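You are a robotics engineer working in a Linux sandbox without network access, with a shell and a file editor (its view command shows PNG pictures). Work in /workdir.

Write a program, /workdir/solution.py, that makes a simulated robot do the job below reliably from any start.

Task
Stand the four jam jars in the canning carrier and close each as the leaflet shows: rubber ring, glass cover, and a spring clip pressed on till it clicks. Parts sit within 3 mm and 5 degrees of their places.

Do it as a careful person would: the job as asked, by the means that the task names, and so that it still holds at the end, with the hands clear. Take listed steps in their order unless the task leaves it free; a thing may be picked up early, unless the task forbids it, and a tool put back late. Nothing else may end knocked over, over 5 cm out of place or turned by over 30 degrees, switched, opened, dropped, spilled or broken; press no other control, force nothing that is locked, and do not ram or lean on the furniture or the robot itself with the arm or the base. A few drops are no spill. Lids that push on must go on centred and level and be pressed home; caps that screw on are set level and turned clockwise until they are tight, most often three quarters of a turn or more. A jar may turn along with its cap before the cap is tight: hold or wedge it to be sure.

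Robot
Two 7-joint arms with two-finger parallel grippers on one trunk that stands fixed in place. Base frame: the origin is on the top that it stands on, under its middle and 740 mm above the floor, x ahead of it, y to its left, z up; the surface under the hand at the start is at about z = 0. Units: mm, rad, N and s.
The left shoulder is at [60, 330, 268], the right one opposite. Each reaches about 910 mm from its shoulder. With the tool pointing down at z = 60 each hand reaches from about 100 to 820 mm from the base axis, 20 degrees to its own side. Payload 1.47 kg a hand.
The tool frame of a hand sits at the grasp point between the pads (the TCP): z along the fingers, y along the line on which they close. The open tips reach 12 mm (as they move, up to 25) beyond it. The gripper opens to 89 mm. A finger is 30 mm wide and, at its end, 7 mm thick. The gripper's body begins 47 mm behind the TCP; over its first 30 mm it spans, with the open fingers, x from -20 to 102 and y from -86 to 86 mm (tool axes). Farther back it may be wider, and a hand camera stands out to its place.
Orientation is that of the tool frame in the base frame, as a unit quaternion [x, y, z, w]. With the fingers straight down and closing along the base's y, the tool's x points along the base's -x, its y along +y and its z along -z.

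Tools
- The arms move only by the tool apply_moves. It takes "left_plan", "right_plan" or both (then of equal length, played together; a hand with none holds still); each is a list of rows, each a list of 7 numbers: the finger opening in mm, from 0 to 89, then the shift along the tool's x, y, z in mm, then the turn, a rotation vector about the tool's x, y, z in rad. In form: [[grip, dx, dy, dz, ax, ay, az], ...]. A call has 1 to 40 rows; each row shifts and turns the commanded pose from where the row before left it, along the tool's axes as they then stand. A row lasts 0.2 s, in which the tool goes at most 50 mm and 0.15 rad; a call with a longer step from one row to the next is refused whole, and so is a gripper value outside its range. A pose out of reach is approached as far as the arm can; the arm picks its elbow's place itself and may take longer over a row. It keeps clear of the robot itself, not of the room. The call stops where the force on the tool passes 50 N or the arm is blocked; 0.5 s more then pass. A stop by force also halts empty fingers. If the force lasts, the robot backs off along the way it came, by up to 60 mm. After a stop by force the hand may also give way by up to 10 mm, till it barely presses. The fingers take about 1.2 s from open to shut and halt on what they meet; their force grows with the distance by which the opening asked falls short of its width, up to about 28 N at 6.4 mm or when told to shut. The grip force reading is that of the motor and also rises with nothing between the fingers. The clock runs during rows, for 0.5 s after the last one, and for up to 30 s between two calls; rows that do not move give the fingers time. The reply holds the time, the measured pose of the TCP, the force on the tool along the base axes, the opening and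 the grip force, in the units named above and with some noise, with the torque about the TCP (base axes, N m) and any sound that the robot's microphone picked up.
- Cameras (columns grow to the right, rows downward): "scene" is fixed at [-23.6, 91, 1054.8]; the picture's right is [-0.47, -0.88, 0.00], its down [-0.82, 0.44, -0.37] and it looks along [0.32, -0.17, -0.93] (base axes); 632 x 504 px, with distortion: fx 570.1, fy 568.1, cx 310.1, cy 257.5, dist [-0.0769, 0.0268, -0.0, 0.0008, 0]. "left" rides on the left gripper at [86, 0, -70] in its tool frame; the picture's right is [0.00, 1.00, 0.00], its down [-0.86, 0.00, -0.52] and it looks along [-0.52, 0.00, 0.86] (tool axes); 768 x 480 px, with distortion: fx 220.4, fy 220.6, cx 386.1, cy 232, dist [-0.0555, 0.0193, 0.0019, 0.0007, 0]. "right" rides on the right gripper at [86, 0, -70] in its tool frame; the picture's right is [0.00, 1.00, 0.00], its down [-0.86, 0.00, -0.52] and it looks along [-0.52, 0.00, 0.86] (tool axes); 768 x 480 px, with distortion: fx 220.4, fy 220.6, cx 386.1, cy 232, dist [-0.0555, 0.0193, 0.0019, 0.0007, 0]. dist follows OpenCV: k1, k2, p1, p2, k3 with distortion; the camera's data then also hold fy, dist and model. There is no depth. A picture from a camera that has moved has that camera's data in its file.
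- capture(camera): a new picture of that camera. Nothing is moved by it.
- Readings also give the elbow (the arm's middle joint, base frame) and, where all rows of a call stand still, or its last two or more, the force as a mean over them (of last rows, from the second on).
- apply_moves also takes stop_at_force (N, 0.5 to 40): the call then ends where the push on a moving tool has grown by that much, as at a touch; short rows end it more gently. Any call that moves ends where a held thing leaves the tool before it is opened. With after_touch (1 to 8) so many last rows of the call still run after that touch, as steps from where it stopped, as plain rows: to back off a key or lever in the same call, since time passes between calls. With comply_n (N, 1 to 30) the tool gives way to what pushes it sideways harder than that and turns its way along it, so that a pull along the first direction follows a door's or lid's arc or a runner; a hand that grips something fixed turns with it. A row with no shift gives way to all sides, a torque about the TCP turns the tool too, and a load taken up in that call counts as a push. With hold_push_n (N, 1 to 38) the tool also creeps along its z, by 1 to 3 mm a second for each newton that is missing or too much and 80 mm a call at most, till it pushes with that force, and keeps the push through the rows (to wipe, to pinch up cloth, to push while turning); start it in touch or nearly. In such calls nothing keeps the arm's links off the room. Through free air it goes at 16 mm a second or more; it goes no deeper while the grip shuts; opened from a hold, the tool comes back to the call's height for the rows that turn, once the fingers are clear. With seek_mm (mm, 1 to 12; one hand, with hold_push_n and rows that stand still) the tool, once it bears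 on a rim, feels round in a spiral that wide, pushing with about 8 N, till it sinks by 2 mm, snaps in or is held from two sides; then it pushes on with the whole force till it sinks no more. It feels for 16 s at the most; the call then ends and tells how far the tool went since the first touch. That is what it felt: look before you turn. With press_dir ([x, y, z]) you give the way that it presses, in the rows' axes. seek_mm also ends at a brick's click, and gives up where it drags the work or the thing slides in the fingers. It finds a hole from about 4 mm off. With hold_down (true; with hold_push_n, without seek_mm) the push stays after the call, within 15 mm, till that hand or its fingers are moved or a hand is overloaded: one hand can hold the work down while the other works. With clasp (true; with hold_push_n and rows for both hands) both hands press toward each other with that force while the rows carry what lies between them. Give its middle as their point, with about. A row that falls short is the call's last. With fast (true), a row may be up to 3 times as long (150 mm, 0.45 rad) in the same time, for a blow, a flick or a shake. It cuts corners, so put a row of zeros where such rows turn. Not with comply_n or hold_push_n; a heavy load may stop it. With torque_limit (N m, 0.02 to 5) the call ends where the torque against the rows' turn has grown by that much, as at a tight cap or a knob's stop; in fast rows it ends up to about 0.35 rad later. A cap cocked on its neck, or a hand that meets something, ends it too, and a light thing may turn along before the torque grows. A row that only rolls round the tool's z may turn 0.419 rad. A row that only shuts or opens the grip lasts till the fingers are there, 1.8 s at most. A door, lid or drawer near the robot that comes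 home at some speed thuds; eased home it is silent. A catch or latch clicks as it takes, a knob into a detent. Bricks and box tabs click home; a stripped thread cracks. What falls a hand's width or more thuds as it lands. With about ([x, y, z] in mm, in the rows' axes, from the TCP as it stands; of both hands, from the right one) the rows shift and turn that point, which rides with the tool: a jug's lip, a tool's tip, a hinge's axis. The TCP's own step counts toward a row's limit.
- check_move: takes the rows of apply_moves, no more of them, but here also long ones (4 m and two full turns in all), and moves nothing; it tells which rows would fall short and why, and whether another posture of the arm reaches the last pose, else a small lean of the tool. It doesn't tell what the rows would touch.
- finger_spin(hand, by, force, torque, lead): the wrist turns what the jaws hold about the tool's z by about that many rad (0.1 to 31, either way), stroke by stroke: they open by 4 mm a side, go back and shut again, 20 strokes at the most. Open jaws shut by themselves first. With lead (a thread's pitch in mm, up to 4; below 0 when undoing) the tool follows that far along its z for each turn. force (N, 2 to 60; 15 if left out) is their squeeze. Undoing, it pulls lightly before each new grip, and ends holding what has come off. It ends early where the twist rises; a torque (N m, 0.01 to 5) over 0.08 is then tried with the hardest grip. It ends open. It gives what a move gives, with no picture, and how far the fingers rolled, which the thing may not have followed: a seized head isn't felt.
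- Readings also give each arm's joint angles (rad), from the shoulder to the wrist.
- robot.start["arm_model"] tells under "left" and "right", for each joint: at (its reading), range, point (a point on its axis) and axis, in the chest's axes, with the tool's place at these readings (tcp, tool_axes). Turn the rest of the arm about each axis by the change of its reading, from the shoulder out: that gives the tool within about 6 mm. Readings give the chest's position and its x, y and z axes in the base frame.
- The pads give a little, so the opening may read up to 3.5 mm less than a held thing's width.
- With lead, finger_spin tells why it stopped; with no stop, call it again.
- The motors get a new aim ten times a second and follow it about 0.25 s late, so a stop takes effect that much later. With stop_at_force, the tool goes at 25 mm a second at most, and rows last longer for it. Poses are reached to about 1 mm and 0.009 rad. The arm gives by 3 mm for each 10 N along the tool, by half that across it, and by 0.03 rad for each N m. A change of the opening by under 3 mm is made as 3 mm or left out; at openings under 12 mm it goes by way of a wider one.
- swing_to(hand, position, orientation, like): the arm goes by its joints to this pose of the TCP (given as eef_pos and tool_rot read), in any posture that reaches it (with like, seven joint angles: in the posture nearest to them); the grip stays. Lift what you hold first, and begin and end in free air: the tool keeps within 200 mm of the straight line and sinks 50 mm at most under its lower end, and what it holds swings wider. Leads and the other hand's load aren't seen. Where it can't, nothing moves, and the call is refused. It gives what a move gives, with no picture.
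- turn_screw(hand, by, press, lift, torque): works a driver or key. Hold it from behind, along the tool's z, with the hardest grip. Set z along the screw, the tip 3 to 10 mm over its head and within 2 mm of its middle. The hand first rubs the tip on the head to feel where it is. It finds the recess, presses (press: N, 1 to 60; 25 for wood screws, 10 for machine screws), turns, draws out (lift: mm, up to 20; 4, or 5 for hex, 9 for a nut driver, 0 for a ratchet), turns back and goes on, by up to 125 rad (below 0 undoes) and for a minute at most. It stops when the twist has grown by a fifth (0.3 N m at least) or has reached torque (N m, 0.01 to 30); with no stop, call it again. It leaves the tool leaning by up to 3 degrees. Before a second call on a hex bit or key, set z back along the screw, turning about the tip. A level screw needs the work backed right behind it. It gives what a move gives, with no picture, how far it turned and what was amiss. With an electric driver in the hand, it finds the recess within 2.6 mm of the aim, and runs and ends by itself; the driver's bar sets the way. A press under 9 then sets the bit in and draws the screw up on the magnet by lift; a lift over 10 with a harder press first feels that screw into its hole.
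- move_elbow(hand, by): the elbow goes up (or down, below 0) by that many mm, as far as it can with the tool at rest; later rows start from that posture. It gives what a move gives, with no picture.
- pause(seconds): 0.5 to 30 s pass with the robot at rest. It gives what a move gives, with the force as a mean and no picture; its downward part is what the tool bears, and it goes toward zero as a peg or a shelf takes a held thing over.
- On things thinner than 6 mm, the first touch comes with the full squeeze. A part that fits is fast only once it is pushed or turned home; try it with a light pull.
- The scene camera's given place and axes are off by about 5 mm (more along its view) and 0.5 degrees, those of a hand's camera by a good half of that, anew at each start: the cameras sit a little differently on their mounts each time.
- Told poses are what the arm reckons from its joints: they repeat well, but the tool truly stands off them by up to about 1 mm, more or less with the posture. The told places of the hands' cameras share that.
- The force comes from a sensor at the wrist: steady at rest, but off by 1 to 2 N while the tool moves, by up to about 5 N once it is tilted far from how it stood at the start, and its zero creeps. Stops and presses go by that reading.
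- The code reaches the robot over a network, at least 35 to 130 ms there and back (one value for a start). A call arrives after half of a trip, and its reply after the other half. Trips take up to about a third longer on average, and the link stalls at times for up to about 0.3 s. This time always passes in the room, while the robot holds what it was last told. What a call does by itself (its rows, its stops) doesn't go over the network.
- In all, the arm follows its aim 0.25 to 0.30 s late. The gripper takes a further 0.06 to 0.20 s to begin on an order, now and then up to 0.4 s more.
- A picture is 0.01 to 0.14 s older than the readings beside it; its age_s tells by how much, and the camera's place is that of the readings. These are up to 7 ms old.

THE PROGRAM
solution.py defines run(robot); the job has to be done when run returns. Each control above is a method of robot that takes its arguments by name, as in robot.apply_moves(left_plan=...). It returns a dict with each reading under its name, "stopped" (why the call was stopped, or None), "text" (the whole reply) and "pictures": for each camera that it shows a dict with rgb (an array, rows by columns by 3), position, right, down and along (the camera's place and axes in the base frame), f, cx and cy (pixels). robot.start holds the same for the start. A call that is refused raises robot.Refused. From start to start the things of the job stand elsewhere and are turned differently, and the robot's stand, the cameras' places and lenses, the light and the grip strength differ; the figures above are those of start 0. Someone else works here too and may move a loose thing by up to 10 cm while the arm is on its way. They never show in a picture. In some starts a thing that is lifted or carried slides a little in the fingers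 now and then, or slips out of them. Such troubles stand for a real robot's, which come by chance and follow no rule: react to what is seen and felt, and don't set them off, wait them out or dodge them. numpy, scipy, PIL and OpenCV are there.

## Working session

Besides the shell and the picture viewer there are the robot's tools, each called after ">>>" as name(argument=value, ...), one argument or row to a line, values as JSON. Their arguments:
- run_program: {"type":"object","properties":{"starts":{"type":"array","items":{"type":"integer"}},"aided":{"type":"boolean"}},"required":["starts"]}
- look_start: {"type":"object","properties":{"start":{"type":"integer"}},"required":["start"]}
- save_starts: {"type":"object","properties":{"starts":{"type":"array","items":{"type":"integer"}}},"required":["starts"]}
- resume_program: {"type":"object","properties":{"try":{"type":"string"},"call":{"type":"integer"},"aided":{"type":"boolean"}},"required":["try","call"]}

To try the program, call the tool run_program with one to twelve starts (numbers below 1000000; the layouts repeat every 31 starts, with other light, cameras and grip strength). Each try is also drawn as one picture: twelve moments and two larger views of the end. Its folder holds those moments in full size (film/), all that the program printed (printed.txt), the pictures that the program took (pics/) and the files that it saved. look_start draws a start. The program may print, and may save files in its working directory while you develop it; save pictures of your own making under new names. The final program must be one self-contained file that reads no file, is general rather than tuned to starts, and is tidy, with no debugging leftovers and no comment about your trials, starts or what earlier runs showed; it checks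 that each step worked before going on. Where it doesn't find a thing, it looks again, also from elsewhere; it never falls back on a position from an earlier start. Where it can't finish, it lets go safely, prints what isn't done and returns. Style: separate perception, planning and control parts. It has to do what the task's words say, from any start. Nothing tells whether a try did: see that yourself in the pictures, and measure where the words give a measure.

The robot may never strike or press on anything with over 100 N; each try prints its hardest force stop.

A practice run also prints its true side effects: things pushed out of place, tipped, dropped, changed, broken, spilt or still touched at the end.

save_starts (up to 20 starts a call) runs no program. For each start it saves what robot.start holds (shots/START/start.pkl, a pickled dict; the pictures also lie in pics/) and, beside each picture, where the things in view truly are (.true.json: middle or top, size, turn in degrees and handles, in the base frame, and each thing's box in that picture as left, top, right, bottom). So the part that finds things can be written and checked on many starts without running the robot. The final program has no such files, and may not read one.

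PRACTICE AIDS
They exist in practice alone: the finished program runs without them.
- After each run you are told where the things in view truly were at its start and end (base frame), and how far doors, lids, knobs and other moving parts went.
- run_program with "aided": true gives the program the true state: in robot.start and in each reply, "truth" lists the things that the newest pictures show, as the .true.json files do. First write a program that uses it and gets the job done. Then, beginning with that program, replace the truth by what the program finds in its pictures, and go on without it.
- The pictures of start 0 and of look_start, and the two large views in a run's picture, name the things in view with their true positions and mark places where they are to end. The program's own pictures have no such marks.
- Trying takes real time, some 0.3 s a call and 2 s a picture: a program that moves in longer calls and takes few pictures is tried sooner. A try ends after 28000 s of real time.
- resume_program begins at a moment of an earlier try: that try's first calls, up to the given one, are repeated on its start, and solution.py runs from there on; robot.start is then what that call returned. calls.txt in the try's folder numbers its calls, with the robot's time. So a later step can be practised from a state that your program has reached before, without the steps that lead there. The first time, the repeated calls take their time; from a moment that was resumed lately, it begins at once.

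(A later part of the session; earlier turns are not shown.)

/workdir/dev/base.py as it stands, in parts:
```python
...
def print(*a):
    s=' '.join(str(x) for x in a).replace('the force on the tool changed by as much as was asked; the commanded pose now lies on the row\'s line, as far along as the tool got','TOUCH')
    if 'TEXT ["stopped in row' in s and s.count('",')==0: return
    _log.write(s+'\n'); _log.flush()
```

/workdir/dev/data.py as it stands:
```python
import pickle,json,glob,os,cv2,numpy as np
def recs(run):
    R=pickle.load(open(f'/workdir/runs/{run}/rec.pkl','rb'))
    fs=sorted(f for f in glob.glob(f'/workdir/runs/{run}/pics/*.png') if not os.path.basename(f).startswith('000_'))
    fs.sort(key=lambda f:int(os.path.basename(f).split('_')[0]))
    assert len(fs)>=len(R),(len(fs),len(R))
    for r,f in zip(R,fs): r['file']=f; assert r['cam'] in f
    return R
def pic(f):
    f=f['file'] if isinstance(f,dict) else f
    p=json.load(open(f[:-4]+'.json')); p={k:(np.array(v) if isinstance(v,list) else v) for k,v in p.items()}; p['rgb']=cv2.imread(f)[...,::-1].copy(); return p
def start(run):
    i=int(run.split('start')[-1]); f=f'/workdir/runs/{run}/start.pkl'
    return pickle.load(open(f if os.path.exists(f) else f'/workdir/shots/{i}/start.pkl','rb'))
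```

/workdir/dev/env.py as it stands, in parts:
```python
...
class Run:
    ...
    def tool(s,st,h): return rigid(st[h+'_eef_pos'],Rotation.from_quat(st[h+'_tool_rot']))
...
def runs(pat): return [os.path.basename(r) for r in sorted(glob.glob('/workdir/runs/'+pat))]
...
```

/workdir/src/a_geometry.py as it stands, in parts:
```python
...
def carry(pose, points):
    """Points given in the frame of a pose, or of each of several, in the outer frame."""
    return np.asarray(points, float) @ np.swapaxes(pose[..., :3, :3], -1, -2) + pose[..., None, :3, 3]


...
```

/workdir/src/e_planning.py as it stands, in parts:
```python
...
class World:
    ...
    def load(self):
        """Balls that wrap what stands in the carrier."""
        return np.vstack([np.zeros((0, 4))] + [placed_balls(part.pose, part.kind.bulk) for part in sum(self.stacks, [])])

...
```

View /workdir/view/a.png

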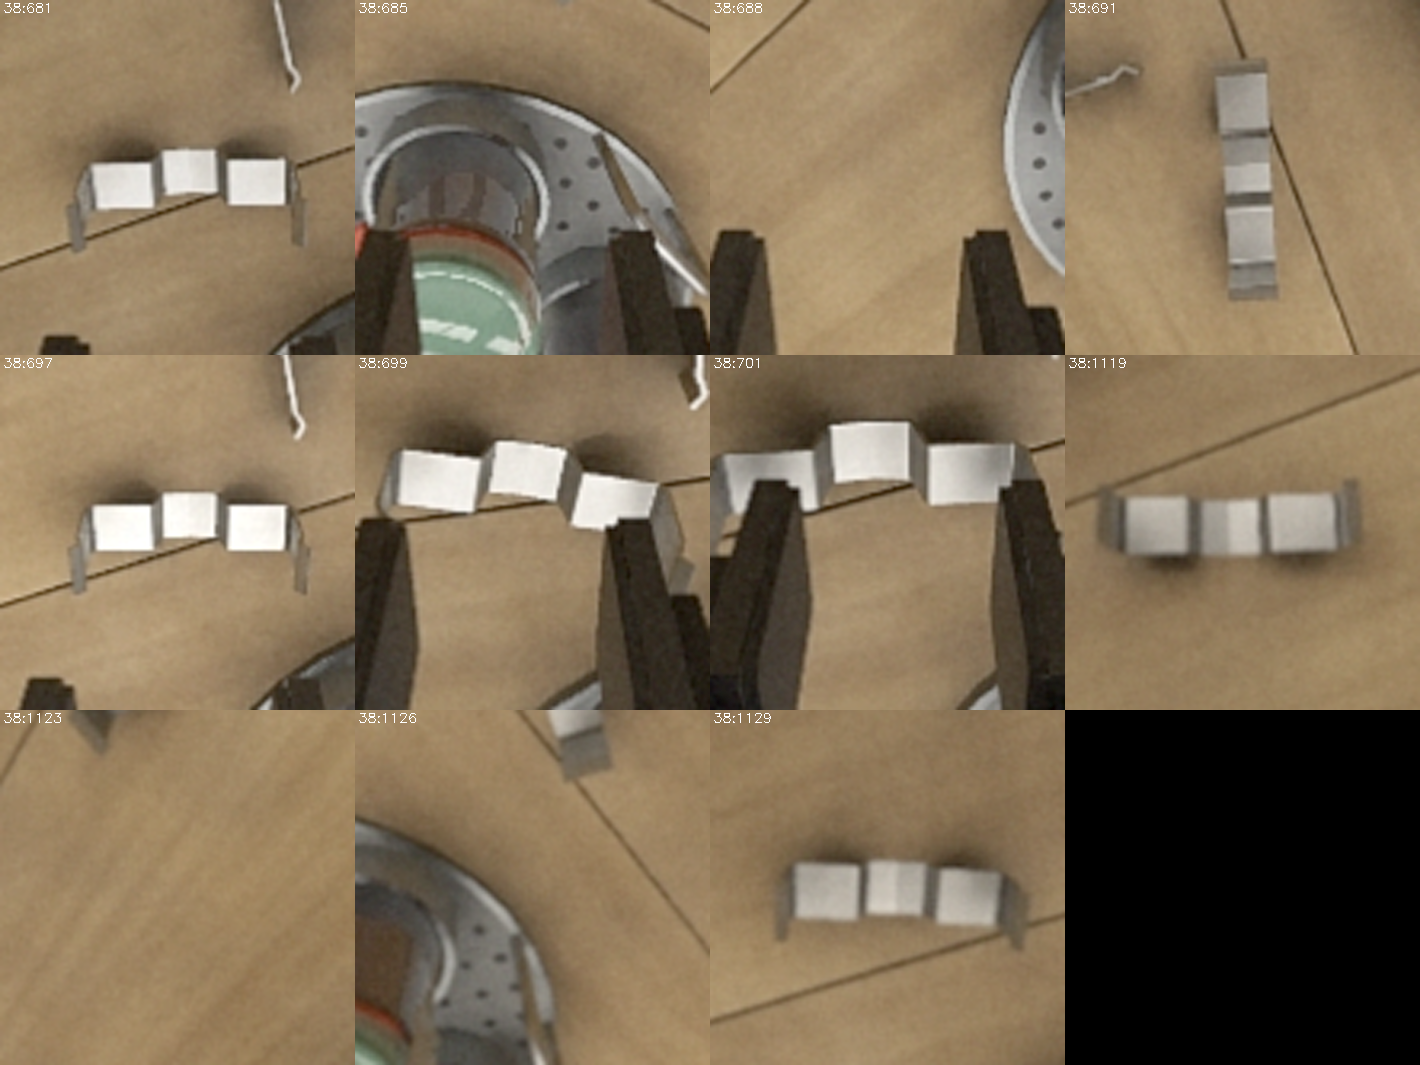

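```bash
cd /workdir && grep -n -E 'STOCK|MOVE|TROUBLE' runs/022_start61/log.txt | cut -c1-200; ./lg 022_start61 362 386; grep -n -A14 'MOVE left jar' runs/022_start61/log.txt | sed -n '/^4[23]/p' | grep -E 'capture' 
```

```text
64:STOCK True [('jar', 418, 332, 0, 0), ('jar', 206, 140, 0, 0), ('jar', 86, 127, 0, 0), ('jar', 65, -839, 0, 0), ('ring', 275, -255, 15, 0), ('ring', 276, -337, 15, 3), ('ring', 184, -345, 15, 0), ('
65:MOVE left jar [418.0, 332.0, 0.0] -> seat [286.0, -42.0, 5.0] tilt 0 w 54 cost 0.41 cpu 0.4
90:TROUBLE a jar is not where it was seen
134:STOCK True [('jar', 463, 276, 0, 0), ('jar', 206, 140, 0, 0), ('jar', 87, 128, 0, 0), ('jar', 4, 166, 0, 0), ('ring', 274, -255, 15, 0), ('ring', 275, -337, 15, 2), ('ring', 185, -345, 15, -1), ('
135:MOVE right jar [87.0, 128.0, 0.0] -> seat [278.0, -127.0, 5.0] tilt 0 w 54 cost 1.35 cpu 0.87
213:MOVE left jar [463.0, 276.0, 0.0] -> seat [285.0, -41.0, 5.0] tilt 0 w 54 cost 1.45 cpu 0.53
296:MOVE left jar [206.0, 140.0, 0.0] -> seat [193.0, -118.0, 5.0] tilt 0 w 54 cost 0.79 cpu 0.28
376:MOVE left jar [4.0, 166.0, 0.0] -> seat [202.0, -34.0, 5.0] tilt 15 w 54 cost 5.71 cpu 0.16
385:TROUBLE a jar is not where it was seen
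431:STOCK True [('jar', 4, 166, 0, 0), ('ring', 274, -255, 15, -1), ('ring', 275, -338, 15, 2), ('ring', 184, -345, 15, 0), ('ring', 190, -261, 15, -4), ('cover', 446, 200, 0, 0), ('cover', 410, 21, 0
432:MOVE left jar [4.0, 166.0, 0.0] -> seat [202.0, -34.0, 5.0] tilt 15 w 54 cost 6.77 cpu 0.27
443:TROUBLE a jar is not where it was seen
489:STOCK False [('ring', 275, -255, 15, 0), ('ring', 275, -337, 15, 2), ('ring', 184, -345, 15, 0), ('ring', 190, -261, 15, -5), ('cover', 446, 200, 0, 0), ('cover', 410, 22, 0, 0), ('cover', 236, 23
543:STOCK False [('ring', 274, -255, 15, -1), ('ring', 276, -338, 15, 2), ('ring', 184, -345, 15, -2), ('ring', 189, -261, 15, -4), ('cover', 410, 22, 0, 0), ('cover', 447, 201, 0, 0), ('cover', 339, 
544:NOMOVE []
634:STOCK False [('ring', 274, -255, 15, 0), ('ring', 276, -337, 15, 2), ('ring', 184, -345, 15, -2), ('ring', 190, -261, 15, -7), ('cover', 410, 22, 0, 0), ('cover', 447, 201, 0, 0), ('cover', 339, 1
635:NOMOVE []
636:TROUBLE no jar was found that can be brought to its place
  aim [0.3,-0.2,0.1] 0.4
232 a l [194,-118.6,69.6] F [-1.4,-0.6,-2.1] w53.7   aim [0.3,0.1,-0.2] 0.29
233 a l [194.2,-119,69.4] F [-2.6,-0.8,-0.6] w53.7   aim [0.5,-0.3,1.1] 0.4
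234 a l [194.1,-119.1,69.4] F [-2.2,0.9,2.5] w53.7   aim [0.4,-0.4,1.8] 0.21
HIGH jar 0.12
235 a l [194.1,-118.7,69.3] F [-0.2,-0.3,0.4] w78 
236 a l [194.6,-118.6,172.4] F [0,-0.3,0.1] w78   aim [0.9,0.1,-0.2] 0.21
237 cap
 see jar s 0.46 d [0,-0.9,0] [0,0] err [0.2,0.4,-0.5]
PLACED jar [0,-0.9] 0.0
MOVE left jar [4,166,0] -> seat [202,-34,5] tilt 15 w 54 cost 5.71 cpu 0.16
238 a l [194.6,-118.6,172.5] F [0,-0.4,0.1] w78 
239 swing l [168.5,-34.4,252.1] F [0.1,-0.6,0.6] w78 dq 0.01 
240 swing l [3.9,165.4,169.3] F [0.1,-0.4,0.2] w78 dq 0.08 
241 a l [4,165.6,169.1] F [-0.1,-0.5,0] w78 
242 cap
 see jar s 0.37 d [-11.7,2.2,0] [0,0] err [0.5,0.5,-0.5]
243 a l [4,165.6,169.1] F [-0.3,-0.4,0] w78   aim [-0.2,-0.1,-0.1] 0.19
TROUBLE a jar is not where it was seen
244 a l [4,165.6,169.1] F [-0.1,-0.4,0.3] w78 
439-294 capture left work
```

```bash
cd /workdir && ./lg 022_start35 1018 1104 | cut -c1-100 | grep -v -E 'wide|tip '
```

```text
  aim [-0.1,0,-0.6] 0.19
534 a l [319.3,-30.3,131.7] F [0.7,1,0.2] w21.6   aim [-0.1,0.2,0] 0.19
535 a l [319.1,-30.1,130.6] F [0.7,1,0.2] w21.6   aim [-0.3,0.4,0.4] 0.19
536 a l [319.4,-30.3,128.3] F [1,0.9,0.2] w21.6   aim [0,0.2,-0.4] 0.19
537 a l [319.2,-30.4,127.2] F [0.8,0.8,0.2] w21.6   aim [-0.2,0.1,0] 0.19
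538 a l [319.4,-30.3,126.1] F [0.7,0.5,0.2] w21.6   aim [0,0.2,0.4] 0.19
539 a l [319.4,-30.4,123.8] F [0.7,1,0.3] w21.6   aim [0,0.1,-0.4] 0.19
540 a l [319.4,-30.4,122.7] F [0.6,0.9,0.6] w21.6   aim [0,0.1,0] 0.19
541 a l [319,-30.6,121.4] F [0.6,0.8,0.5] w21.6   aim [-0.4,-0.1,0.2] 0.19
542 a l [319.3,-30.5,119.2] F [0.7,0.6,0.3] w21.6   aim [-0.1,0,-0.5] 0.19
543 a l [319.5,-30.8,118.4] F [0.6,0.9,0.4] w21.6   aim [0.1,-0.3,0.2] 0.19
544 a l [319.3,-30.7,117.1] F [0.7,0.8,0.2] w21.6   aim [-0.1,-0.2,0.4] 0.19
545 a l [319.6,-30.8,116] F [0.7,0.9,2.2] w21.6   aim [0.2,-0.3,0.8] 0.15
546 a l [319.5,-30.7,116] F [1.2,0.4,2.9] w21.6   aim [0.1,-0.2,1.5] 0.1
547 a l [319.6,-30.8,116] F [0.2,1.8,5.5] w21.6   aim [0.2,-0.3,2.2] 0.19
HIGH clip 0.32
548 a l [319.8,-31.1,116] F [0.3,1.4,8.4] w21.6   aim [0.4,-0.6,4.2] 0.1
549 a l [319.9,-31.3,116] F [-1,3,12.7] w21.6   aim [0.6,-0.9,6.2] 0.1
550 a l [319.9,-31.4,116] F [-1.2,3,15.9] w21.6   aim [0.8,-1.3,8.2] 0.1
551 a l [320.2,-31.7,116] F [-2,4.2,19.8] w21.6   aim [1.2,-1.9,10.2] 0.1
552 a l [320.6,-32.2,115.8] F [-2.3,4.5,22.9] w21.6   aim [1.9,-2.8,12] 0.19
553 a l [320.7,-32.4,115.8] F [-2.2,4.8,26] w21.6   aim [2.5,-3.7,14] 0.34
554 a l [320.8,-32.4,115.8] F [-1.5,3.4,28.2] w21.6   aim [3.2,-4.5,16] 0.58
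555 a l [320.8,-32.4,115.7] F [-1.3,3,31] w21.6   aim [3.8,-5.3,17.9] 0.82
556 a l [320.9,-32.5,115.7] F [-1.1,2.8,34.3] w21.6   aim [4.5,-6.2,19.9] 0.9
557 a l [320.9,-32.5,115.6] F [-1.2,2.7,37.2] w21.6   aim [5.1,-7.1,21.8] 1.15
558 a l [321,-32.5,115.6] F [-1.3,2.7,40.5] w21.6   aim [5.9,-7.9,23.8] 1.31
559 a l [321,-32.6,115.5] F [-1.2,2.8,43.8] w21.6   aim [6.6,-8.9,25.7] 1.4
560 a l [321,-32.5,115.5] F [-0.3,0.9,42.8] w21.6   aim [7.3,-9.7,26.4] 1.56
561 a l [321,-32.4,115.5] F [-0.3,1,45.7] w21.6   aim [8,-10.4,28.4] 1.81
562 a l [320.9,-32.4,115.5] F [1.5,1,46.9] w21.6   aim [8.6,-11.2,29.1] 1.97
563 a l [320.7,-32.3,115.4] F [2.3,0.3,47.4] w21.6   aim [9,-11.9,29.7] 2.04
564 a l [320.6,-31.8,115.4] F [3.5,-0.8,46.4] w21.6   aim [9.5,-12.2,30.4] 2.29
565 a l [320.5,-31.8,115.4] F [3,-0.2,48.3] w21.6   aim [9.9,-12.7,31.1] 2.29
566 a l [320.3,-31.2,115.3] F [3.9,-0.8,49.6] w21.6   aim [10.1,-12.6,31.7] 2.48
567 a l [319.5,-30.9,115.9] F [0.4,1.3,3.4] w21.6   aim [0.1,-0.4,0.6] 0.15
PRESS False max 49.6
568 a l [319.4,-30.7,115.3] F [0.5,0.9,1.9] w32.5 
569 a l [319.5,-30.4,190.6] F [0.4,1,0.1] w32.5   aim [0.1,0.1,0.3] 0.15
570 cap
 see clip s 0.57 d [-1.7,1.6,0] [0,0.5] err [-1,1.7,0.5] yaw 0
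571 swing l [277.2,-42.9,189.7] F [0.8,0.9,0.4] w32.5 dq 0.14 
572 a l [277.6,-43,189.7] F [0.7,1,0.3] w32.5 
573 cap
574 swing l [346.2,6.2,190.1] F [0.8,0.8,0.2] w32.5 dq 0.02 
575 a l [346,6.1,190.1] F [0.6,1.1,0.2] w32.5 
576 cap
 see clip s 0.48 d [-1.7,1.6,0] [0,0] err [-1,1.7,0.5] yaw -0
ASKEW clip
MOVE left clip [319,-29,63] -> seat [321,-31,63] tilt 0 w 21.6 cost 0.62 cpu 0.01
577 a l [346,6.1,190.1] F [0.6,0.8,0.2] w32.5 
578 swing l [318.1,-29.3,190.7] F [0.8,0.7,0.5] w32.5 dq 0.14 
```

```bash
cd /workdir && ./lg 022_start35 975 1016 | cut -c1-110 | grep -E 'MOVE|see|hand|cap'; echo ...; ./lg 022_start35 1104 1210 | cut -c1-110 | grep -E -A1 'MOVE|see|hand|HIGH|PRESS' | grep -v -E '^--|wide'; echo; grep -E ' see (cover|jar|ring|carrier)' runs/022_start35/log.txt | awk '{$1="";print}' | cut -c1-100 | sed -n '1,14p'
```

```text
516 cap
 see clip s 0.41 d [0.2,-0.1,0] [0,0] err [-1,1.1,-0.5] yaw 1
519 cap
 hand clip s 0.36 d [0.2,-0.3,-0.3] [0,0] err [-0.9,0.5,0.3] yaw 0
522 cap
 hand clip s 0.46 d [-0.3,-0.1,0.2] [0,0] err [-0.4,-0.1,0.9] yaw -0
 see cover s 0.33 d [-0.3,0.4,0] [0,0] err [-2.1,0,0]
524 cap
 hand clip s 0.47 d [0.2,0,0.2] [0,0] err [-0.2,0.4,0.9] yaw -0
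 see cover s 0.32 d [-0.1,0.2,0] [0,0] err [-2.1,0.2,0]
...
 see clip s 0.57 d [0.1,0,0] [0,0.2] err [-0.9,1.7,0.5] yaw 0
581 a l [318.9,-29.1,130.8] F [0.3,0.5,0.4] w32.5   aim [-0.2,0.2,-0.4] 0.33
 see clip s 0.52 d [0.2,0,0] [0,-0.6] err [-0.6,1.7,0.5] yaw -0
583 a l [319.2,-29.3,115.3] F [0.7,0.5,0.5] w32.5   aim [-0.2,0,-0.5] 0.25
 see clip s 0.52 d [-0.2,-0.3,0] [0,-0.6] err [-0.8,1.4,0.5] yaw -1
585 a l [319.2,-29.6,116.3] F [1.2,-0.8,2.1] w21.6 
 hand clip s 0.45 d [0.8,-0.7,-0.2] [0,0] err [0.4,0.1,0.5] yaw -0 tilt 1
 hand clip s 0.46 d [0.1,-0.1,0.3] [0,0] err [0.4,0.6,1.1] yaw 0 tilt 1
 see cover s 0.32 d [1.4,0.5,0] [0,0] err [-1.8,0.9,0]
591 a l [320.1,-29.4,154] F [0.6,0.9,0.5] w21.6   aim [-0.2,0.1,0.3] 0.27
 hand clip s 0.47 d [0.5,0,0.5] [0,0] err [0.4,0.8,1.7] yaw 0 tilt 1
 see cover s 0.31 d [0.2,0.3,0] [0,0] err [-1.6,1.3,0]
593 a l [319.3,-28.3,148] F [0.7,0.9,0.5] w21.6   aim [-0.7,0.9,-0.2] 0.25
HIGH clip 2.52
614 a l [319.7,-29.9,117.3] F [0.6,0,5.8] w20.7   aim [-0.3,-0.7,3] 0.13
PRESS True max 37.8
626 a l [320.9,-30,118.2] F [0.6,0.9,0.4] w31.6 
MOVE right clip [186,-494,0] -> spot [175,105,0] tilt 55 w 61 cost 5.29 cpu 2.54
628 swing l [350.8,329.5,520.4] F [0.7,0.9,0.5] w31.6 dq 0.01 
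```

```bash
cd /workdir && cat src/d1_views.py src/d3_outline.py
```

```text
# ======================================================================================
# Perception
# ======================================================================================

def told_pose(picture):
    axes = np.transpose([picture["right"], picture["down"], picture["along"]])
    return rigid(picture["position"], Rotation.from_matrix(axes))


def blur(image, sigma):
    return cv2.GaussianBlur(image, (0, 0), sigma)


def lookup(image, pixels):
    """An image's values at pixels given as an array of (column, row)."""
    flat = np.asarray(pixels, np.float32).reshape(-1, 2)
    padded = np.resize(flat, (len(flat) // 1024 + 1, 1024, 2))
    values = cv2.remap(image, padded, None, cv2.INTER_LINEAR, borderMode=cv2.BORDER_REPLICATE)
    return values.reshape(-1, *image.shape[2:])[:len(flat)].reshape(np.shape(pixels)[:-1] + image.shape[2:])


class HandCamera:
    """A hand's camera: its lens, where it is told to sit, and the correction found for that."""
    COARSE = 3

    def __init__(self, picture, tool):
        self.mount = inv(tool) @ told_pose(picture)
        self.correction = np.eye(4)
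        self.bench_colour = None
        self.focus = np.array([picture["f"], picture.get("fy", picture["f"])])
        self.middle = np.array([picture["cx"], picture["cy"]])
        self.distortion = np.array(picture.get("dist", np.zeros(5)), float)
        self.size = np.array(picture["rgb"].shape[1::-1])
        pixels = np.stack(np.meshgrid(*(np.arange(0.0, side, self.COARSE) for side in self.size)), -1)
        self.coarse_rays = self.rays(pixels.reshape(-1, 2)).reshape(*pixels.shape[:2], 3).astype(np.float32)

    def rays(self, pixels):
        flat = cv2.undistortPoints(((pixels - self.middle) / self.focus)[:, None], np.eye(3), self.distortion)[:, 0]
        rays = np.c_[flat, np.ones(len(flat))]
        return rays / np.linalg.norm(rays, axis=1, keepdims=True)

    def pixels(self, points):
        """Where points given in the camera's frame appear."""
        x, y = np.moveaxis(np.clip(points[..., :2] / np.maximum(points[..., 2:], 1), -3, 3), -1, 0)
        k1, k2, p1, p2, k3 = self.distortion
        r2 = x * x + y * y
        scale = 1 + r2 * (k1 + r2 * (k2 + r2 * k3))
        bent = np.stack([x * scale + 2 * p1 * x * y + p2 * (r2 + 2 * x * x),
                         y * scale + 2 * p2 * x * y + p1 * (r2 + 2 * y * y)], -1)
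        return bent * self.focus + self.middle


class View:
    """A picture, with the balls of the robot that stand in its way."""

    def __init__(self, picture, camera, in_the_way):
        self.camera, self.told = camera, told_pose(picture)
        self.log = np.log(picture["rgb"].astype(np.float32) + 6)
        self.brightness = self.log.mean(2)
        self.free_depth = self._depth_of(in_the_way)

    def _depth_of(self, balls):
        centres, radii = carry(inv(self.pose), balls[:, :3]).astype(np.float32), (1.1 * balls[:, 3] + 1).astype(np.float32)
        depth = np.full(self.camera.coarse_rays.shape[:2], 1e4, np.float32)
        for centre, radius in zip(centres, radii):
            if centre @ centre > 45 ** 2:
                along = self.camera.coarse_rays @ centre
                np.minimum(depth, along, out=depth, where=(along > 0) & (centre @ centre - along ** 2 < radius ** 2))
        return depth

    def past(self, balls):
        """The same view with these balls in its way as well."""
        view = copy.copy(self)
        view.free_depth = np.minimum(self.free_depth, self._depth_of(balls))
        return view

    @property
    def pose(self):
        return self.told @ self.camera.correction

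    @property
    def tool(self):
        return self.told @ inv(self.camera.mount)

    def project(self, points):
        pose = self.pose
        return self.camera.pixels((points - pose[:3, 3]) @ pose[:3, :3])

    def sees(self, points):
        pixels = self.project(points)
        inside = ((pixels > 3) & (pixels < self.camera.size - 4)).all(-1)
        return inside & (np.linalg.norm(points - self.pose[:3, 3], axis=-1)
                         < lookup(self.free_depth, pixels / self.camera.COARSE))


# ---- the carrier, whose pattern of holes also serves to calibrate the hands' cameras

HOLES = np.vstack([circle(94.5 * (0.16 * ring - 0.04 - 0.02 * (ring == 6)), 5.8, 6 * ring) for ring in range(1, 7)])


def dot_image(view):
    return blur(view.brightness, 3) - blur(view.brightness, 1.3)


def dots(view):
    """The middles of small dark spots."""
    image = dot_image(view)
    rows, columns = np.nonzero(((image == cv2.dilate(image, np.ones((5, 5)))) & (image > 0.04))[1:-1, 1:-1])
    rows, columns = rows + 1, columns + 1
    peak = image[rows, columns]

    def offset(before, after):
        return 0.5 * (before - after) / (before + after - 2 * peak - 1e-9)

    return np.c_[columns + offset(image[rows, columns - 1], image[rows, columns + 1]),
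                 rows + offset(image[rows - 1, columns], image[rows + 1, columns])]


def open_holes(view, carrier):
    """Those holes of the carrier that no pocket's wall hides."""
    holes, eye = carry(carrier, HOLES), carry(inv(carrier), view.pose[None, :3, 3])[0]
    rises = np.linspace(0, POCKET_RIM - 5, 8)[:, None, None] / (eye[2] - HOLES[:, 2:])
    sight = (HOLES + rises * (eye - HOLES))[..., None, :2]
    from_wall = np.abs(np.linalg.norm(sight - POCKETS, axis=-1) - POCKET_RADIUS)
    return HOLES[(from_wall > 5).all((0, 2)) & view.sees(holes)]


def search_carrier(view, guess, reach, turns):
    """The pose near the guess at which most holes fall on dark spots."""
    side = np.arange(-100.0 - reach, 101 + reach)
    points = np.stack(np.broadcast_arrays(side[None], side[:, None], HOLES[0, 2]), -1) + guess[:3, 3]
    spots = np.zeros(view.brightness.shape, np.float32)
    spots[tuple(np.round(dots(view)).astype(int).T[::-1])] = 1
    evidence = np.minimum(lookup(blur(spots, 1.5), view.project(points)), 0.05)
    best, count = (-1, None), 2 * reach + 1
    for turn in heading(guess) + np.asarray(turns):
        corners = np.round(carry(spin(turn), HOLES)[:, :2]).astype(int) + 100
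        votes = sum(evidence[y:y + count, x:x + count] for x, y in corners)
        y, x = np.unravel_index(votes.argmax(), votes.shape)
        if votes[y, x] > best[0]:
            best = votes[y, x], shift(x - reach, y - reach) @ shift(*guess[:3, 3]) @ spin(turn)
    return best[1]


def match_holes(view, carrier, gate):
    """Holes of the carrier, and the dark spots in the picture that they go with."""
    holes, spots = open_holes(view, carrier), dots(view)
    distances, nearest = cKDTree(spots).query(view.project(carry(carrier, holes)))
    return holes[distances < gate], spots[nearest[distances < gate]]


def calibrate(views, guess):
    """Corrects the place of the camera that took the views; gives the carrier's pose, or None."""
    found = [search_carrier(view, guess, 22, range(60)) for view in views]
    counts = [len(match_holes(view, pose, 2.2)[0]) for view, pose in zip(views, found)]
    start = found[int(np.argmax(counts))]
    usable = [(view, pose @ spin(60 * round((heading(start) - heading(pose)) / 60)))
              for view, pose, count in zip(views, found, counts)
              if count > 18 and abs(wrap(heading(pose) - heading(start), 60)) < 4]
    if len(usable) < 2:
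        return None
    views, matches = [view for view, _ in usable], [match_holes(view, pose, 2.2) for view, pose in usable]

    def apply(values):
        views[0].camera.correction = rigid(values[:3], Rotation.from_rotvec(values[3:6], degrees=True))
        return start @ shift(*values[6:8]) @ spin(values[8])

    def errors(values):
        carrier = apply(values)
        misses = [(view.project(carry(carrier, holes)) - spots).ravel() for view, (holes, spots) in zip(views, matches)]
        return np.concatenate(misses + [values[:6] * [0.1, 0.1, 0.1, 1, 1, 1]])

    def share_found(values):
        carrier = apply(values)
        return min(len(match_holes(view, carrier, 1.2)[0]) / (len(open_holes(view, carrier)) + 1) for view in views)

    values = np.zeros(9)
    for gate in (1.5, 1.0, 1.0):
        values = least_squares(errors, values, loss="soft_l1", f_scale=0.4).x
        # The holes repeat every 60 degrees, but the pockets that hide some of them do not.
        values = max((values + np.r_[np.zeros(8), turn] for turn in (0, 60, -60)), key=share_found)
        matches = [match_holes(view, apply(values), gate) for view in views]
    return apply(values) if share_found(values) > 0.45 else None


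# ---- measuring a part from near by: its outline is moved until it lies on the picture's edges

ORANGE, LIGHT_ORANGE, GREEN, GREY = (1, -1, 0), (1.3, -0.9, 0), (-1, 1, 0), (-0.6, 0, 1)
BRIGHT, DARK, ANY_COLOUR = (0.3, 0.4, 0.3), (-0.3, -0.4, -0.3), (0, 0, 0)


def edge(points, normals, colour, drop=0.0, line=False):
    """Rows of an outline: point, outward normal, colour of the inside, drop and inset.

    Where a wall faces the camera, its edge is seen at its foot, which lies lower by drop.
    A line has the colour on itself instead of on one side.
    """
    normals = np.broadcast_to(normals, np.shape(points))
    return np.c_[points, normals, np.tile([*colour, drop, not line], (len(points), 1))]


def round_edge(radius, z, colour, drop=0.0, sense=1):
    return edge(circle(radius, z), sense * circle(1, 0), colour, drop)


def straight_edges(corners, colour, spacing=1.5, up=(0, 0, 1), **more):
    """Edges along the corners, with the part on their left as seen from above."""
    points, directions = along(corners, spacing)
    return edge(points, np.cross(directions, up), colour, **more)


def ring_outline(inner_colour, inner_drop):
    outer = round_edge(27.3, 3, ORANGE, drop=3)
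    tab = straight_edges([(-27.5, 4.75, 3), (-35.5, 4.75, 3), (-35.5, -4.75, 3), (-27.5, -4.75, 3)], ORANGE, drop=3)
    return np.vstack([outer[outer[:, 0] > -26.6], round_edge(21.2, 3, inner_colour, inner_drop, sense=-1), tab, tab])


def lying_clip_outline():
    corners = carry(CLIP_LAID @ shift(7), CLIP_PROFILE)
    return np.vstack([straight_edges(way, GREY, line=True) for way in (corners, corners[::-1])])


def clip_outline():
    shoulder = [(7, 13, 27.3), (7, 29.5, 27.3), (-7, 29.5, 27.3), (-7, 13, 27.3)]
    foot = [(7, 30.5, 0), (-7, 30.5, 0)]
    leg, _ = along([(7, 29.2, 6), (7, 29.2, 26)])
    half = np.vstack([straight_edges(shoulder, ANY_COLOUR), straight_edges(foot, ANY_COLOUR),
                      straight_edges([(7, -8, 36.6), (7, 8, 36.6)], ANY_COLOUR),
                      edge(leg, (0, 1, 0), ANY_COLOUR), edge(leg * [-1, 1, 1], (0, 1, 0), ANY_COLOUR)])
    return np.vstack([half, half * [-1, -1, 1, -1, -1, 1, 1, 1, 1, 1, 1]])


def carrier_outline():
    holes = [edge(hole + circle(2.2, 0, 4), circle(1, 0, 4), DARK) for hole in HOLES]
    rims = [edge(circle(POCKET_RADIUS, POCKET_RIM) + (x, y, 0), sense * circle(1, 0), BRIGHT, line=True)
            for x, y in POCKETS for sense in (1, -1)]
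    return np.vstack(holes + rims + [round_edge(97.5, 5.8, GREY, drop=5.8)])


JAR_TOP = np.vstack([round_edge(18, 74.7, ANY_COLOUR, drop=4.7, sense=-1), round_edge(20.6, 74.3, ANY_COLOUR, drop=5.5),
                     round_edge(27, 68.2, ANY_COLOUR, drop=2)])
OUTLINES = {
    CARRIER: carrier_outline(),
    JAR: np.vstack([JAR_TOP, round_edge(27, 68.2, ANY_COLOUR, drop=65.5)]),
    RING: ring_outline(ORANGE, 3),
    COVER: np.vstack([round_edge(27.5, 11.1, GREEN), round_edge(27.5, 11.1, GREEN, drop=11)]),
    LYING_CLIP: lying_clip_outline(),
    CLIP: clip_outline(),
}
OUTLINES[UPTURNED_COVER] = OUTLINES[COVER]
# In the carrier, a pocket hides the foot of a jar, the jar's dark neck stands in the ring, and the ring shows through the cover.
SEATED_OUTLINES = {**OUTLINES, JAR: JAR_TOP, RING: ring_outline(LIGHT_ORANGE, -2.5),
                   COVER: round_edge(27.2, 11.1, (-0.6, 1.2, -0.3))}


def nudges(steps):
    """Small poses from rows of three shifts and three turns."""
    poses = np.tile(np.eye(4), (len(steps), 1, 1))
    poses[:, :3, :3] = Rotation.from_rotvec(steps[:, 3:], degrees=True).as_matrix()
    poses[:, :3, 3] = steps[:, :3]
    return poses


def lattice(counts):
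    return np.stack(np.meshgrid(*(np.arange(-count, count + 1) for count in counts)), -1).reshape(-1, len(counts))


class Gauge:
    """Tells how well an outline near a pose lies on the edges of a view, seen at a given width."""

    def __init__(self, view, outline, pose, width):
        eye = carry(inv(pose), view.pose[None, :3, 3])[0]
        points, normals = outline[:, :3].copy(), outline[:, 3:6]
        points[:, 2] -= outline[:, 9] * (((eye - points) * normals).sum(1) > 0)
        inner, outer = points - width * outline[:, 10:] * normals, points + width * (2 - outline[:, 10:]) * normals
        seen = view.sees(carry(pose, inner)) & view.sees(carry(pose, outer))
        self.view, self.share_seen, self.is_line = view, seen.mean(), outline[seen, 10] == 0
        self.inner, self.outer, self.colours = inner[seen], outer[seen], outline[seen, 6:9].astype(np.float32)
        self.image = blur(view.log, max(0.6, 0.5 * width * view.camera.focus[0] / np.linalg.norm(eye)))

    def contrasts(self, poses, colour_blind=False):
        inner, outer = (lookup(self.image, self.view.project(carry(poses, spots))) for spots in (self.inner, self.outer))
        step = inner - outer
        coloured = self.colours.any(1) & (self.is_line | (not colour_blind))
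        contrast = np.where(coloured, (step * self.colours).sum(-1), 0.6 * np.linalg.norm(step, axis=-1))
        return contrast / (np.abs(contrast) + 0.3)


def fit(views, outline, guess, leeway):
    """The pose near the guess that suits the views best, and how well it does, from 0 to 1.

    The leeway is given for the three shifts and the three turns, in the axes of the guess.
    """
    leeway = np.array(leeway, float)
    scale = np.repeat([1, np.degrees(1 / np.hypot(*outline[:, :2].T).mean())], 3)

    def judge_near(step, width, colour_blind=False):
        gauges = [Gauge(view, outline, guess @ nudges(step[None])[0], width) for view in views]
        gauges = [gauge for gauge in gauges if gauge.share_seen > 0.15]

        def judge(steps):
            contrasts = [gauge.contrasts(guess @ nudges(steps), colour_blind) for gauge in gauges]
            strain = ((steps / np.maximum(leeway, 1e-6)) ** 2).sum(1)
            return (np.hstack(contrasts).mean(1) if gauges else 0) - 0.02 * strain
        return judge

    def climb(step, judge, strides):
        for stride in strides:
            for _ in range(8):
                steps = np.clip(step + lattice((leeway > 0).astype(int)) * stride * scale, -leeway, leeway)
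                scores = judge(steps)
                if scores.max() <= scores[len(steps) // 2]:
                    break
                step = steps[scores.argmax()]
        return step, scores.max()

    def summit(step):
        step, _ = climb(step, judge_near(step, 1.6), [0.8])
        return climb(step, judge_near(step, 0.9), [0.5, 0.25])

    starts = [np.zeros(6)]
    if leeway[:3].max() > 3:
        steps = np.clip(lattice(np.ceil(leeway / scale / 2.5).astype(int)) * 2.5 * scale, -leeway, leeway)
        scores = judge_near(starts[0], 2.5)(steps)
        for _ in range(2):
            starts.append(steps[scores.argmax()])
            scores[np.abs((steps - starts[-1]) / scale).max(1) < 3] = -1
    step, score = max(map(summit, starts), key=lambda found: found[1])
    # Colours tell which edge is meant; where exactly it lies is told better by its whole contrast.
    step, _ = climb(step, judge_near(step, 0.6, colour_blind=True), [0.1])
    return guess @ nudges(step[None])[0], float(score)
```

```bash
cd /workdir && cat > dev/bias.py <<'E'
"errors of seated measurements, split along the line of sight (toward the camera +) and across it"
exec(open('/workdir/dev/env.py').read())
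C={'JAR':(0,0,37.5),'RING':(-4,0,1.5),'COVER':(0,0,6),'CLIP':(0,0,18.5),'CARRIER':(0,0,32.5)}
for run in runs(sys.argv[1]):
    r=Run(run); N=pickle.load(open(f'/workdir/runs/{run}/notes.pkl','rb')); D={}
    for n in N:
        if n['truth'] and n['kind'] in C and n['what'] in('see ','hand') and n['score']>0.15 and (n['seated'] or n['pose'][2,3]>60 or n['kind']=='CARRIER'):
            rec=r.R[n['rec']]; h=rec['cam']; eye=(r.tool(rec['state'],h)@r.cam[h].mount)[:3,3]
            e=(carry(n['pose'],[C[n['kind']]])[0]-n['truth']['centre'])[:2]
            if np.abs(e).max()>5: continue
            u=eye[:2]-n['pose'][:2,3]; u/=np.linalg.norm(u)
            D.setdefault((h[0],n['kind'][:3],n['what'].strip()),[]).append((e@u,u[0]*e[1]-u[1]*e[0],*e))
    print(run)
    for h in 'lr':
        print('  ',h,' | '.join('%s %s n%d u%.1f±%.1f v%.1f±%.1f'%(k[1],k[2][0],len(v),np.mean(v,0)[0],np.std(v,0)[0],np.mean(v,0)[1],np.std(v,0)[1]) for k,v in sorted(D.items()) if k[0]==h and len(v)>2 and (k[2]=='see' or k[1]=='CLI')))
E
python3 dev/bias.py '022*'
```

```text
022_start31
   l CAR s n6 u1.2±0.7 v-0.1±1.0 | CLI h n6 u1.9±0.3 v-0.0±0.4 | COV s n9 u0.8±0.5 v-0.1±0.9 | JAR s n3 u1.5±0.8 v0.2±0.6 | RIN s n6 u0.9±0.5 v0.0±0.5
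   r CLI h n3 u0.4±0.2 v0.7±0.7 | COV s n3 u-0.2±0.1 v0.1±0.1 | JAR s n9 u-0.2±0.4 v0.2±0.2 | RIN s n6 u0.4±0.4 v0.2±0.3
022_start35
   l CAR s n8 u-0.1±0.2 v0.1±0.7 | CLI h n9 u-0.1±0.4 v-0.1±0.7 | CLI s n5 u-0.7±0.2 v1.0±1.4 | COV s n11 u-1.9±0.2 v0.7±0.5 | JAR s n11 u-1.1±0.6 v0.1±1.0 | RIN s n5 u-0.4±0.4 v0.4±0.4
   r CLI h n3 u0.5±0.4 v-0.4±0.4 | COV s n5 u-1.4±0.6 v-0.3±0.6 | RIN s n7 u0.7±0.5 v-0.3±0.4
022_start38
   l CAR s n8 u0.5±0.4 v1.0±0.4 | CLI h n6 u1.0±0.5 v0.3±0.5 | COV s n9 u-0.3±0.4 v0.2±0.3 | JAR s n12 u0.1±0.5 v0.2±0.5 | RIN s n12 u0.6±0.6 v0.3±0.4
   r CAR s n6 u1.4±0.1 v0.8±0.1 | CLI h n4 u1.8±0.4 v0.7±0.8
022_start41
   l CAR s n8 u0.6±0.4 v-0.2±0.2 | COV s n3 u-1.1±0.8 v-1.1±0.3 | JAR s n10 u-0.2±0.5 v-0.2±0.4 | RIN s n9 u0.8±0.4 v-1.0±0.4
   r CLI h n11 u0.2±0.6 v-0.7±0.3 | COV s n9 u-0.3±0.5 v-0.2±0.2 | RIN s n3 u1.5±0.2 v0.5±0.4
022_start42
   l CAR s n4 u0.3±0.3 v0.9±0.3 | CLI h n6 u0.8±0.6 v0.7±0.3 | COV s n9 u-0.8±0.4 v0.6±0.5 | RIN s n6 u-0.3±1.1 v0.5±0.3
   r CAR s n4 u-0.1±0.1 v0.4±0.4 | JAR s n10 u-1.1±0.5 v-0.5±0.7 | RIN s n6 u-0.1±0.3 v-0.4±0.5
022_start46
   l CAR s n6 u0.8±0.4 v-0.5±0.1 | CLI h n9 u1.6±0.3 v-0.2±0.6 | COV s n10 u0.8±0.8 v-0.0±0.4 | JAR s n3 u1.0±0.6 v-0.4±0.6 | RIN s n4 u0.2±0.4 v0.1±0.1
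   r JAR s n9 u0.2±0.3 v-0.4±0.3 | RIN s n8 u0.9±0.4 v0.1±0.6
022_start47
   l CAR s n4 u0.8±0.6 v0.0±1.5 | CLI h n7 u1.7±0.8 v0.4±0.3 | COV s n5 u0.8±0.8 v0.4±0.2
   r CAR s n4 u0.3±0.0 v0.3±0.2 | CLI h n12 u0.5±0.3 v-0.8±0.3 | CLI s n15 u-0.4±0.4 v0.9±0.8 | COV s n13 u-1.1±0.5 v-0.2±0.5 | JAR s n10 u-1.0±0.8 v0.1±0.6 | RIN s n10 u-0.0±0.6 v-0.1±0.2
022_start61
   l CAR s n4 u1.4±0.2 v0.3±0.3
   r 
```

```bash
cd /workdir && HALF=60 F=3 python3 dev/show.py 022_start35 522-524 570 587-592
```

```text
(no output)
```

View /workdir/view/a.png

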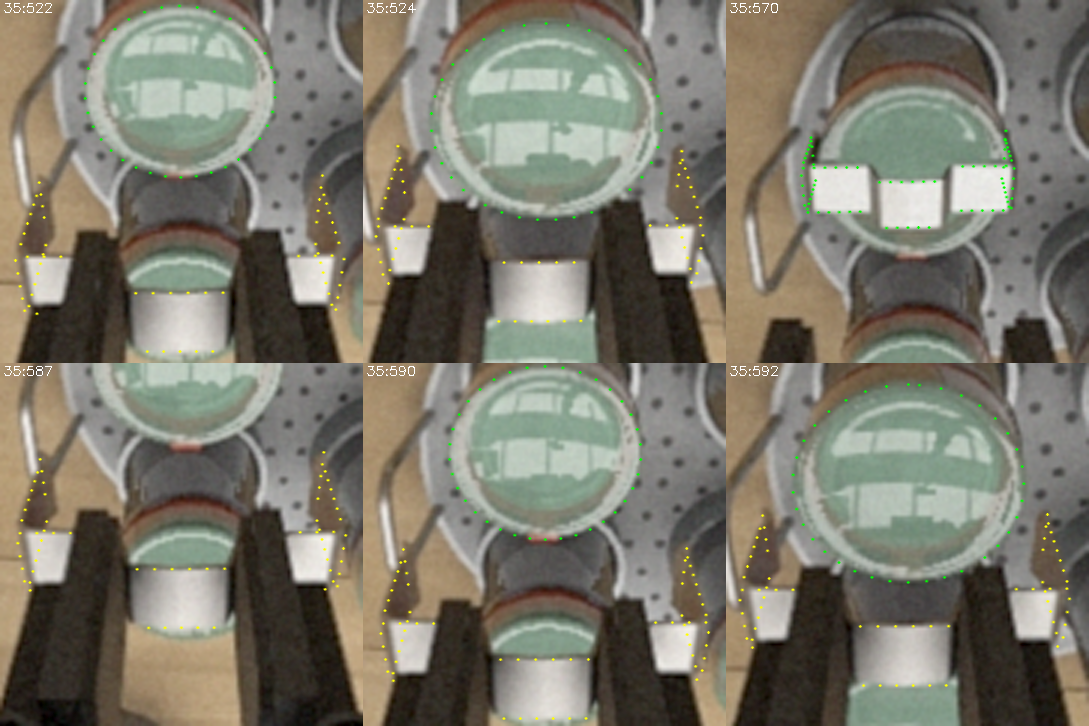

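```bash
cd /workdir && sed -n '2330,2860p' runs/022_start47/log.txt | grep -E 'MOVE| see cover| hand clip|HIGH|PRESS|see clip' | cut -c1-120 | sed 's/, /,/g'; python3 - <<'E'
import pickle
R=pickle.load(open('/workdir/runs/022_start47/rec.pkl','rb'))
for r in R[-45:]:
    print(r['n'],[(t['name'][-5:],t['centre'],t['tilt']) for t in r['truth'] if abs(t['centre'][0]-517)<8 and abs(t['centre'][1]+250)<8 and 'ring' not in t['name'][-4:]]) if r['n']%3==0 else 0
E
```

```text
HIGH clip 0.49
PRESS False max 48.4
MOVE right clip [570.0,-187.0,63.0] -> seat [572.0,-189.0,63.0] tilt 0 w 21.6 cost 0.62 cpu 0.02
    hand clip s 0.41 d [0.3,-1.6,0.3] [-0.0,-0.0] err [-0.2,-1.0,1.0] yaw 0
    hand clip s 0.42 d [0.1,-0.1,0.1] [0.0,0.0] err [0.3,-1.0,0.8] yaw 0
    hand clip s 0.43 d [0.2,-0.2,-0.3] [0.0,-0.0] err [-0.6,-1.2,0.5] yaw 0
HIGH clip 1.11
PRESS False max 46.7
MOVE right clip [572.0,-187.0,63.0] -> seat [574.0,-188.0,63.0] tilt 0 w 21.6 cost 0.62 cpu 0.02
    hand clip s 0.41 d [0.1,-1.6,0.1] [-0.0,-0.0] err [-0.1,-0.9,0.7] yaw -0
    hand clip s 0.42 d [0.3,-0.2,0.2] [-0.0,-0.0] err [-0.5,-0.6,0.6] yaw 0
    hand clip s 0.44 d [0.1,-0.2,-0.5] [-0.0,-0.0] err [-0.7,-0.7,0.3] yaw 0
HIGH clip 1.05
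PRESS False max 46.5
MOVE right clip [575.0,-186.0,63.0] -> seat [574.0,-189.0,63.0] tilt 0 w 21.6 cost 0.62 cpu 0.02
    hand clip s 0.4 d [0.5,-1.6,0.4] [-0.0,0.0] err [-0.3,-0.8,1.1] yaw -0
    hand clip s 0.42 d [-0.0,0.1,0.0] [-0.0,0.0] err [-0.1,-0.7,0.7] yaw 0
    hand clip s 0.42 d [0.6,-0.6,-0.1] [0.0,-0.0] err [-0.2,-1.3,0.7] yaw 0
HIGH clip 2.52
PRESS True max 22.0
1293 [('m jar', [514.0, -252.0, 43.0], 0), ('cover', [514.0, -251.0, 82.0], 0)]
1311 [('m jar', [514.0, -252.0, 43.0], 0), ('cover', [514.0, -251.0, 82.0], 0)]
1320 [('m jar', [514.0, -252.0, 43.0], 0), ('cover', [514.0, -251.0, 82.0], 0)]
1323 [('m jar', [514.0, -252.0, 43.0], 0), ('cover', [514.0, -251.0, 82.0], 0)]
1329 [('m jar', [514.0, -252.0, 43.0], 0), ('cover', [514.0, -251.0, 82.0], 0)]
1350 [('m jar', [514.0, -252.0, 43.0], 0), ('cover', [514.0, -251.0, 82.0], 0)]
1353 [('m jar', [514.0, -252.0, 43.0], 0), ('cover', [514.0, -251.0, 82.0], 0)]
1356 [('m jar', [514.0, -252.0, 43.0], 0), ('cover', [514.0, -251.0, 82.0], 0)]
1419 [('m jar', [515.0, -252.0, 43.0], 0), ('cover', [515.0, -251.0, 82.0], 0)]
1422 [('m jar', [515.0, -252.0, 43.0], 0), ('cover', [515.0, -251.0, 82.0], 0)]
1425 [('m jar', [515.0, -252.0, 43.0], 0), ('cover', [515.0, -251.0, 82.0], 0)]
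1488 [('m jar', [516.0, -251.0, 43.0], 0), ('cover', [516.0, -250.0, 82.0], 0)]
1491 [('m jar', [516.0, -251.0, 43.0], 0), ('cover', [516.0, -250.0, 82.0], 0)]
1494 [('m jar', [516.0, -251.0, 43.0], 0), ('cover', [516.0, -250.0, 82.0], 0)]
1554 [('m jar', [517.0, -251.0, 43.0], 0), ('cover', [517.0, -250.0, 82.0], 0)]
1566 [('m jar', [517.0, -251.0, 43.0], 0), ('cover', [517.0, -250.0, 82.0], 0)]
```

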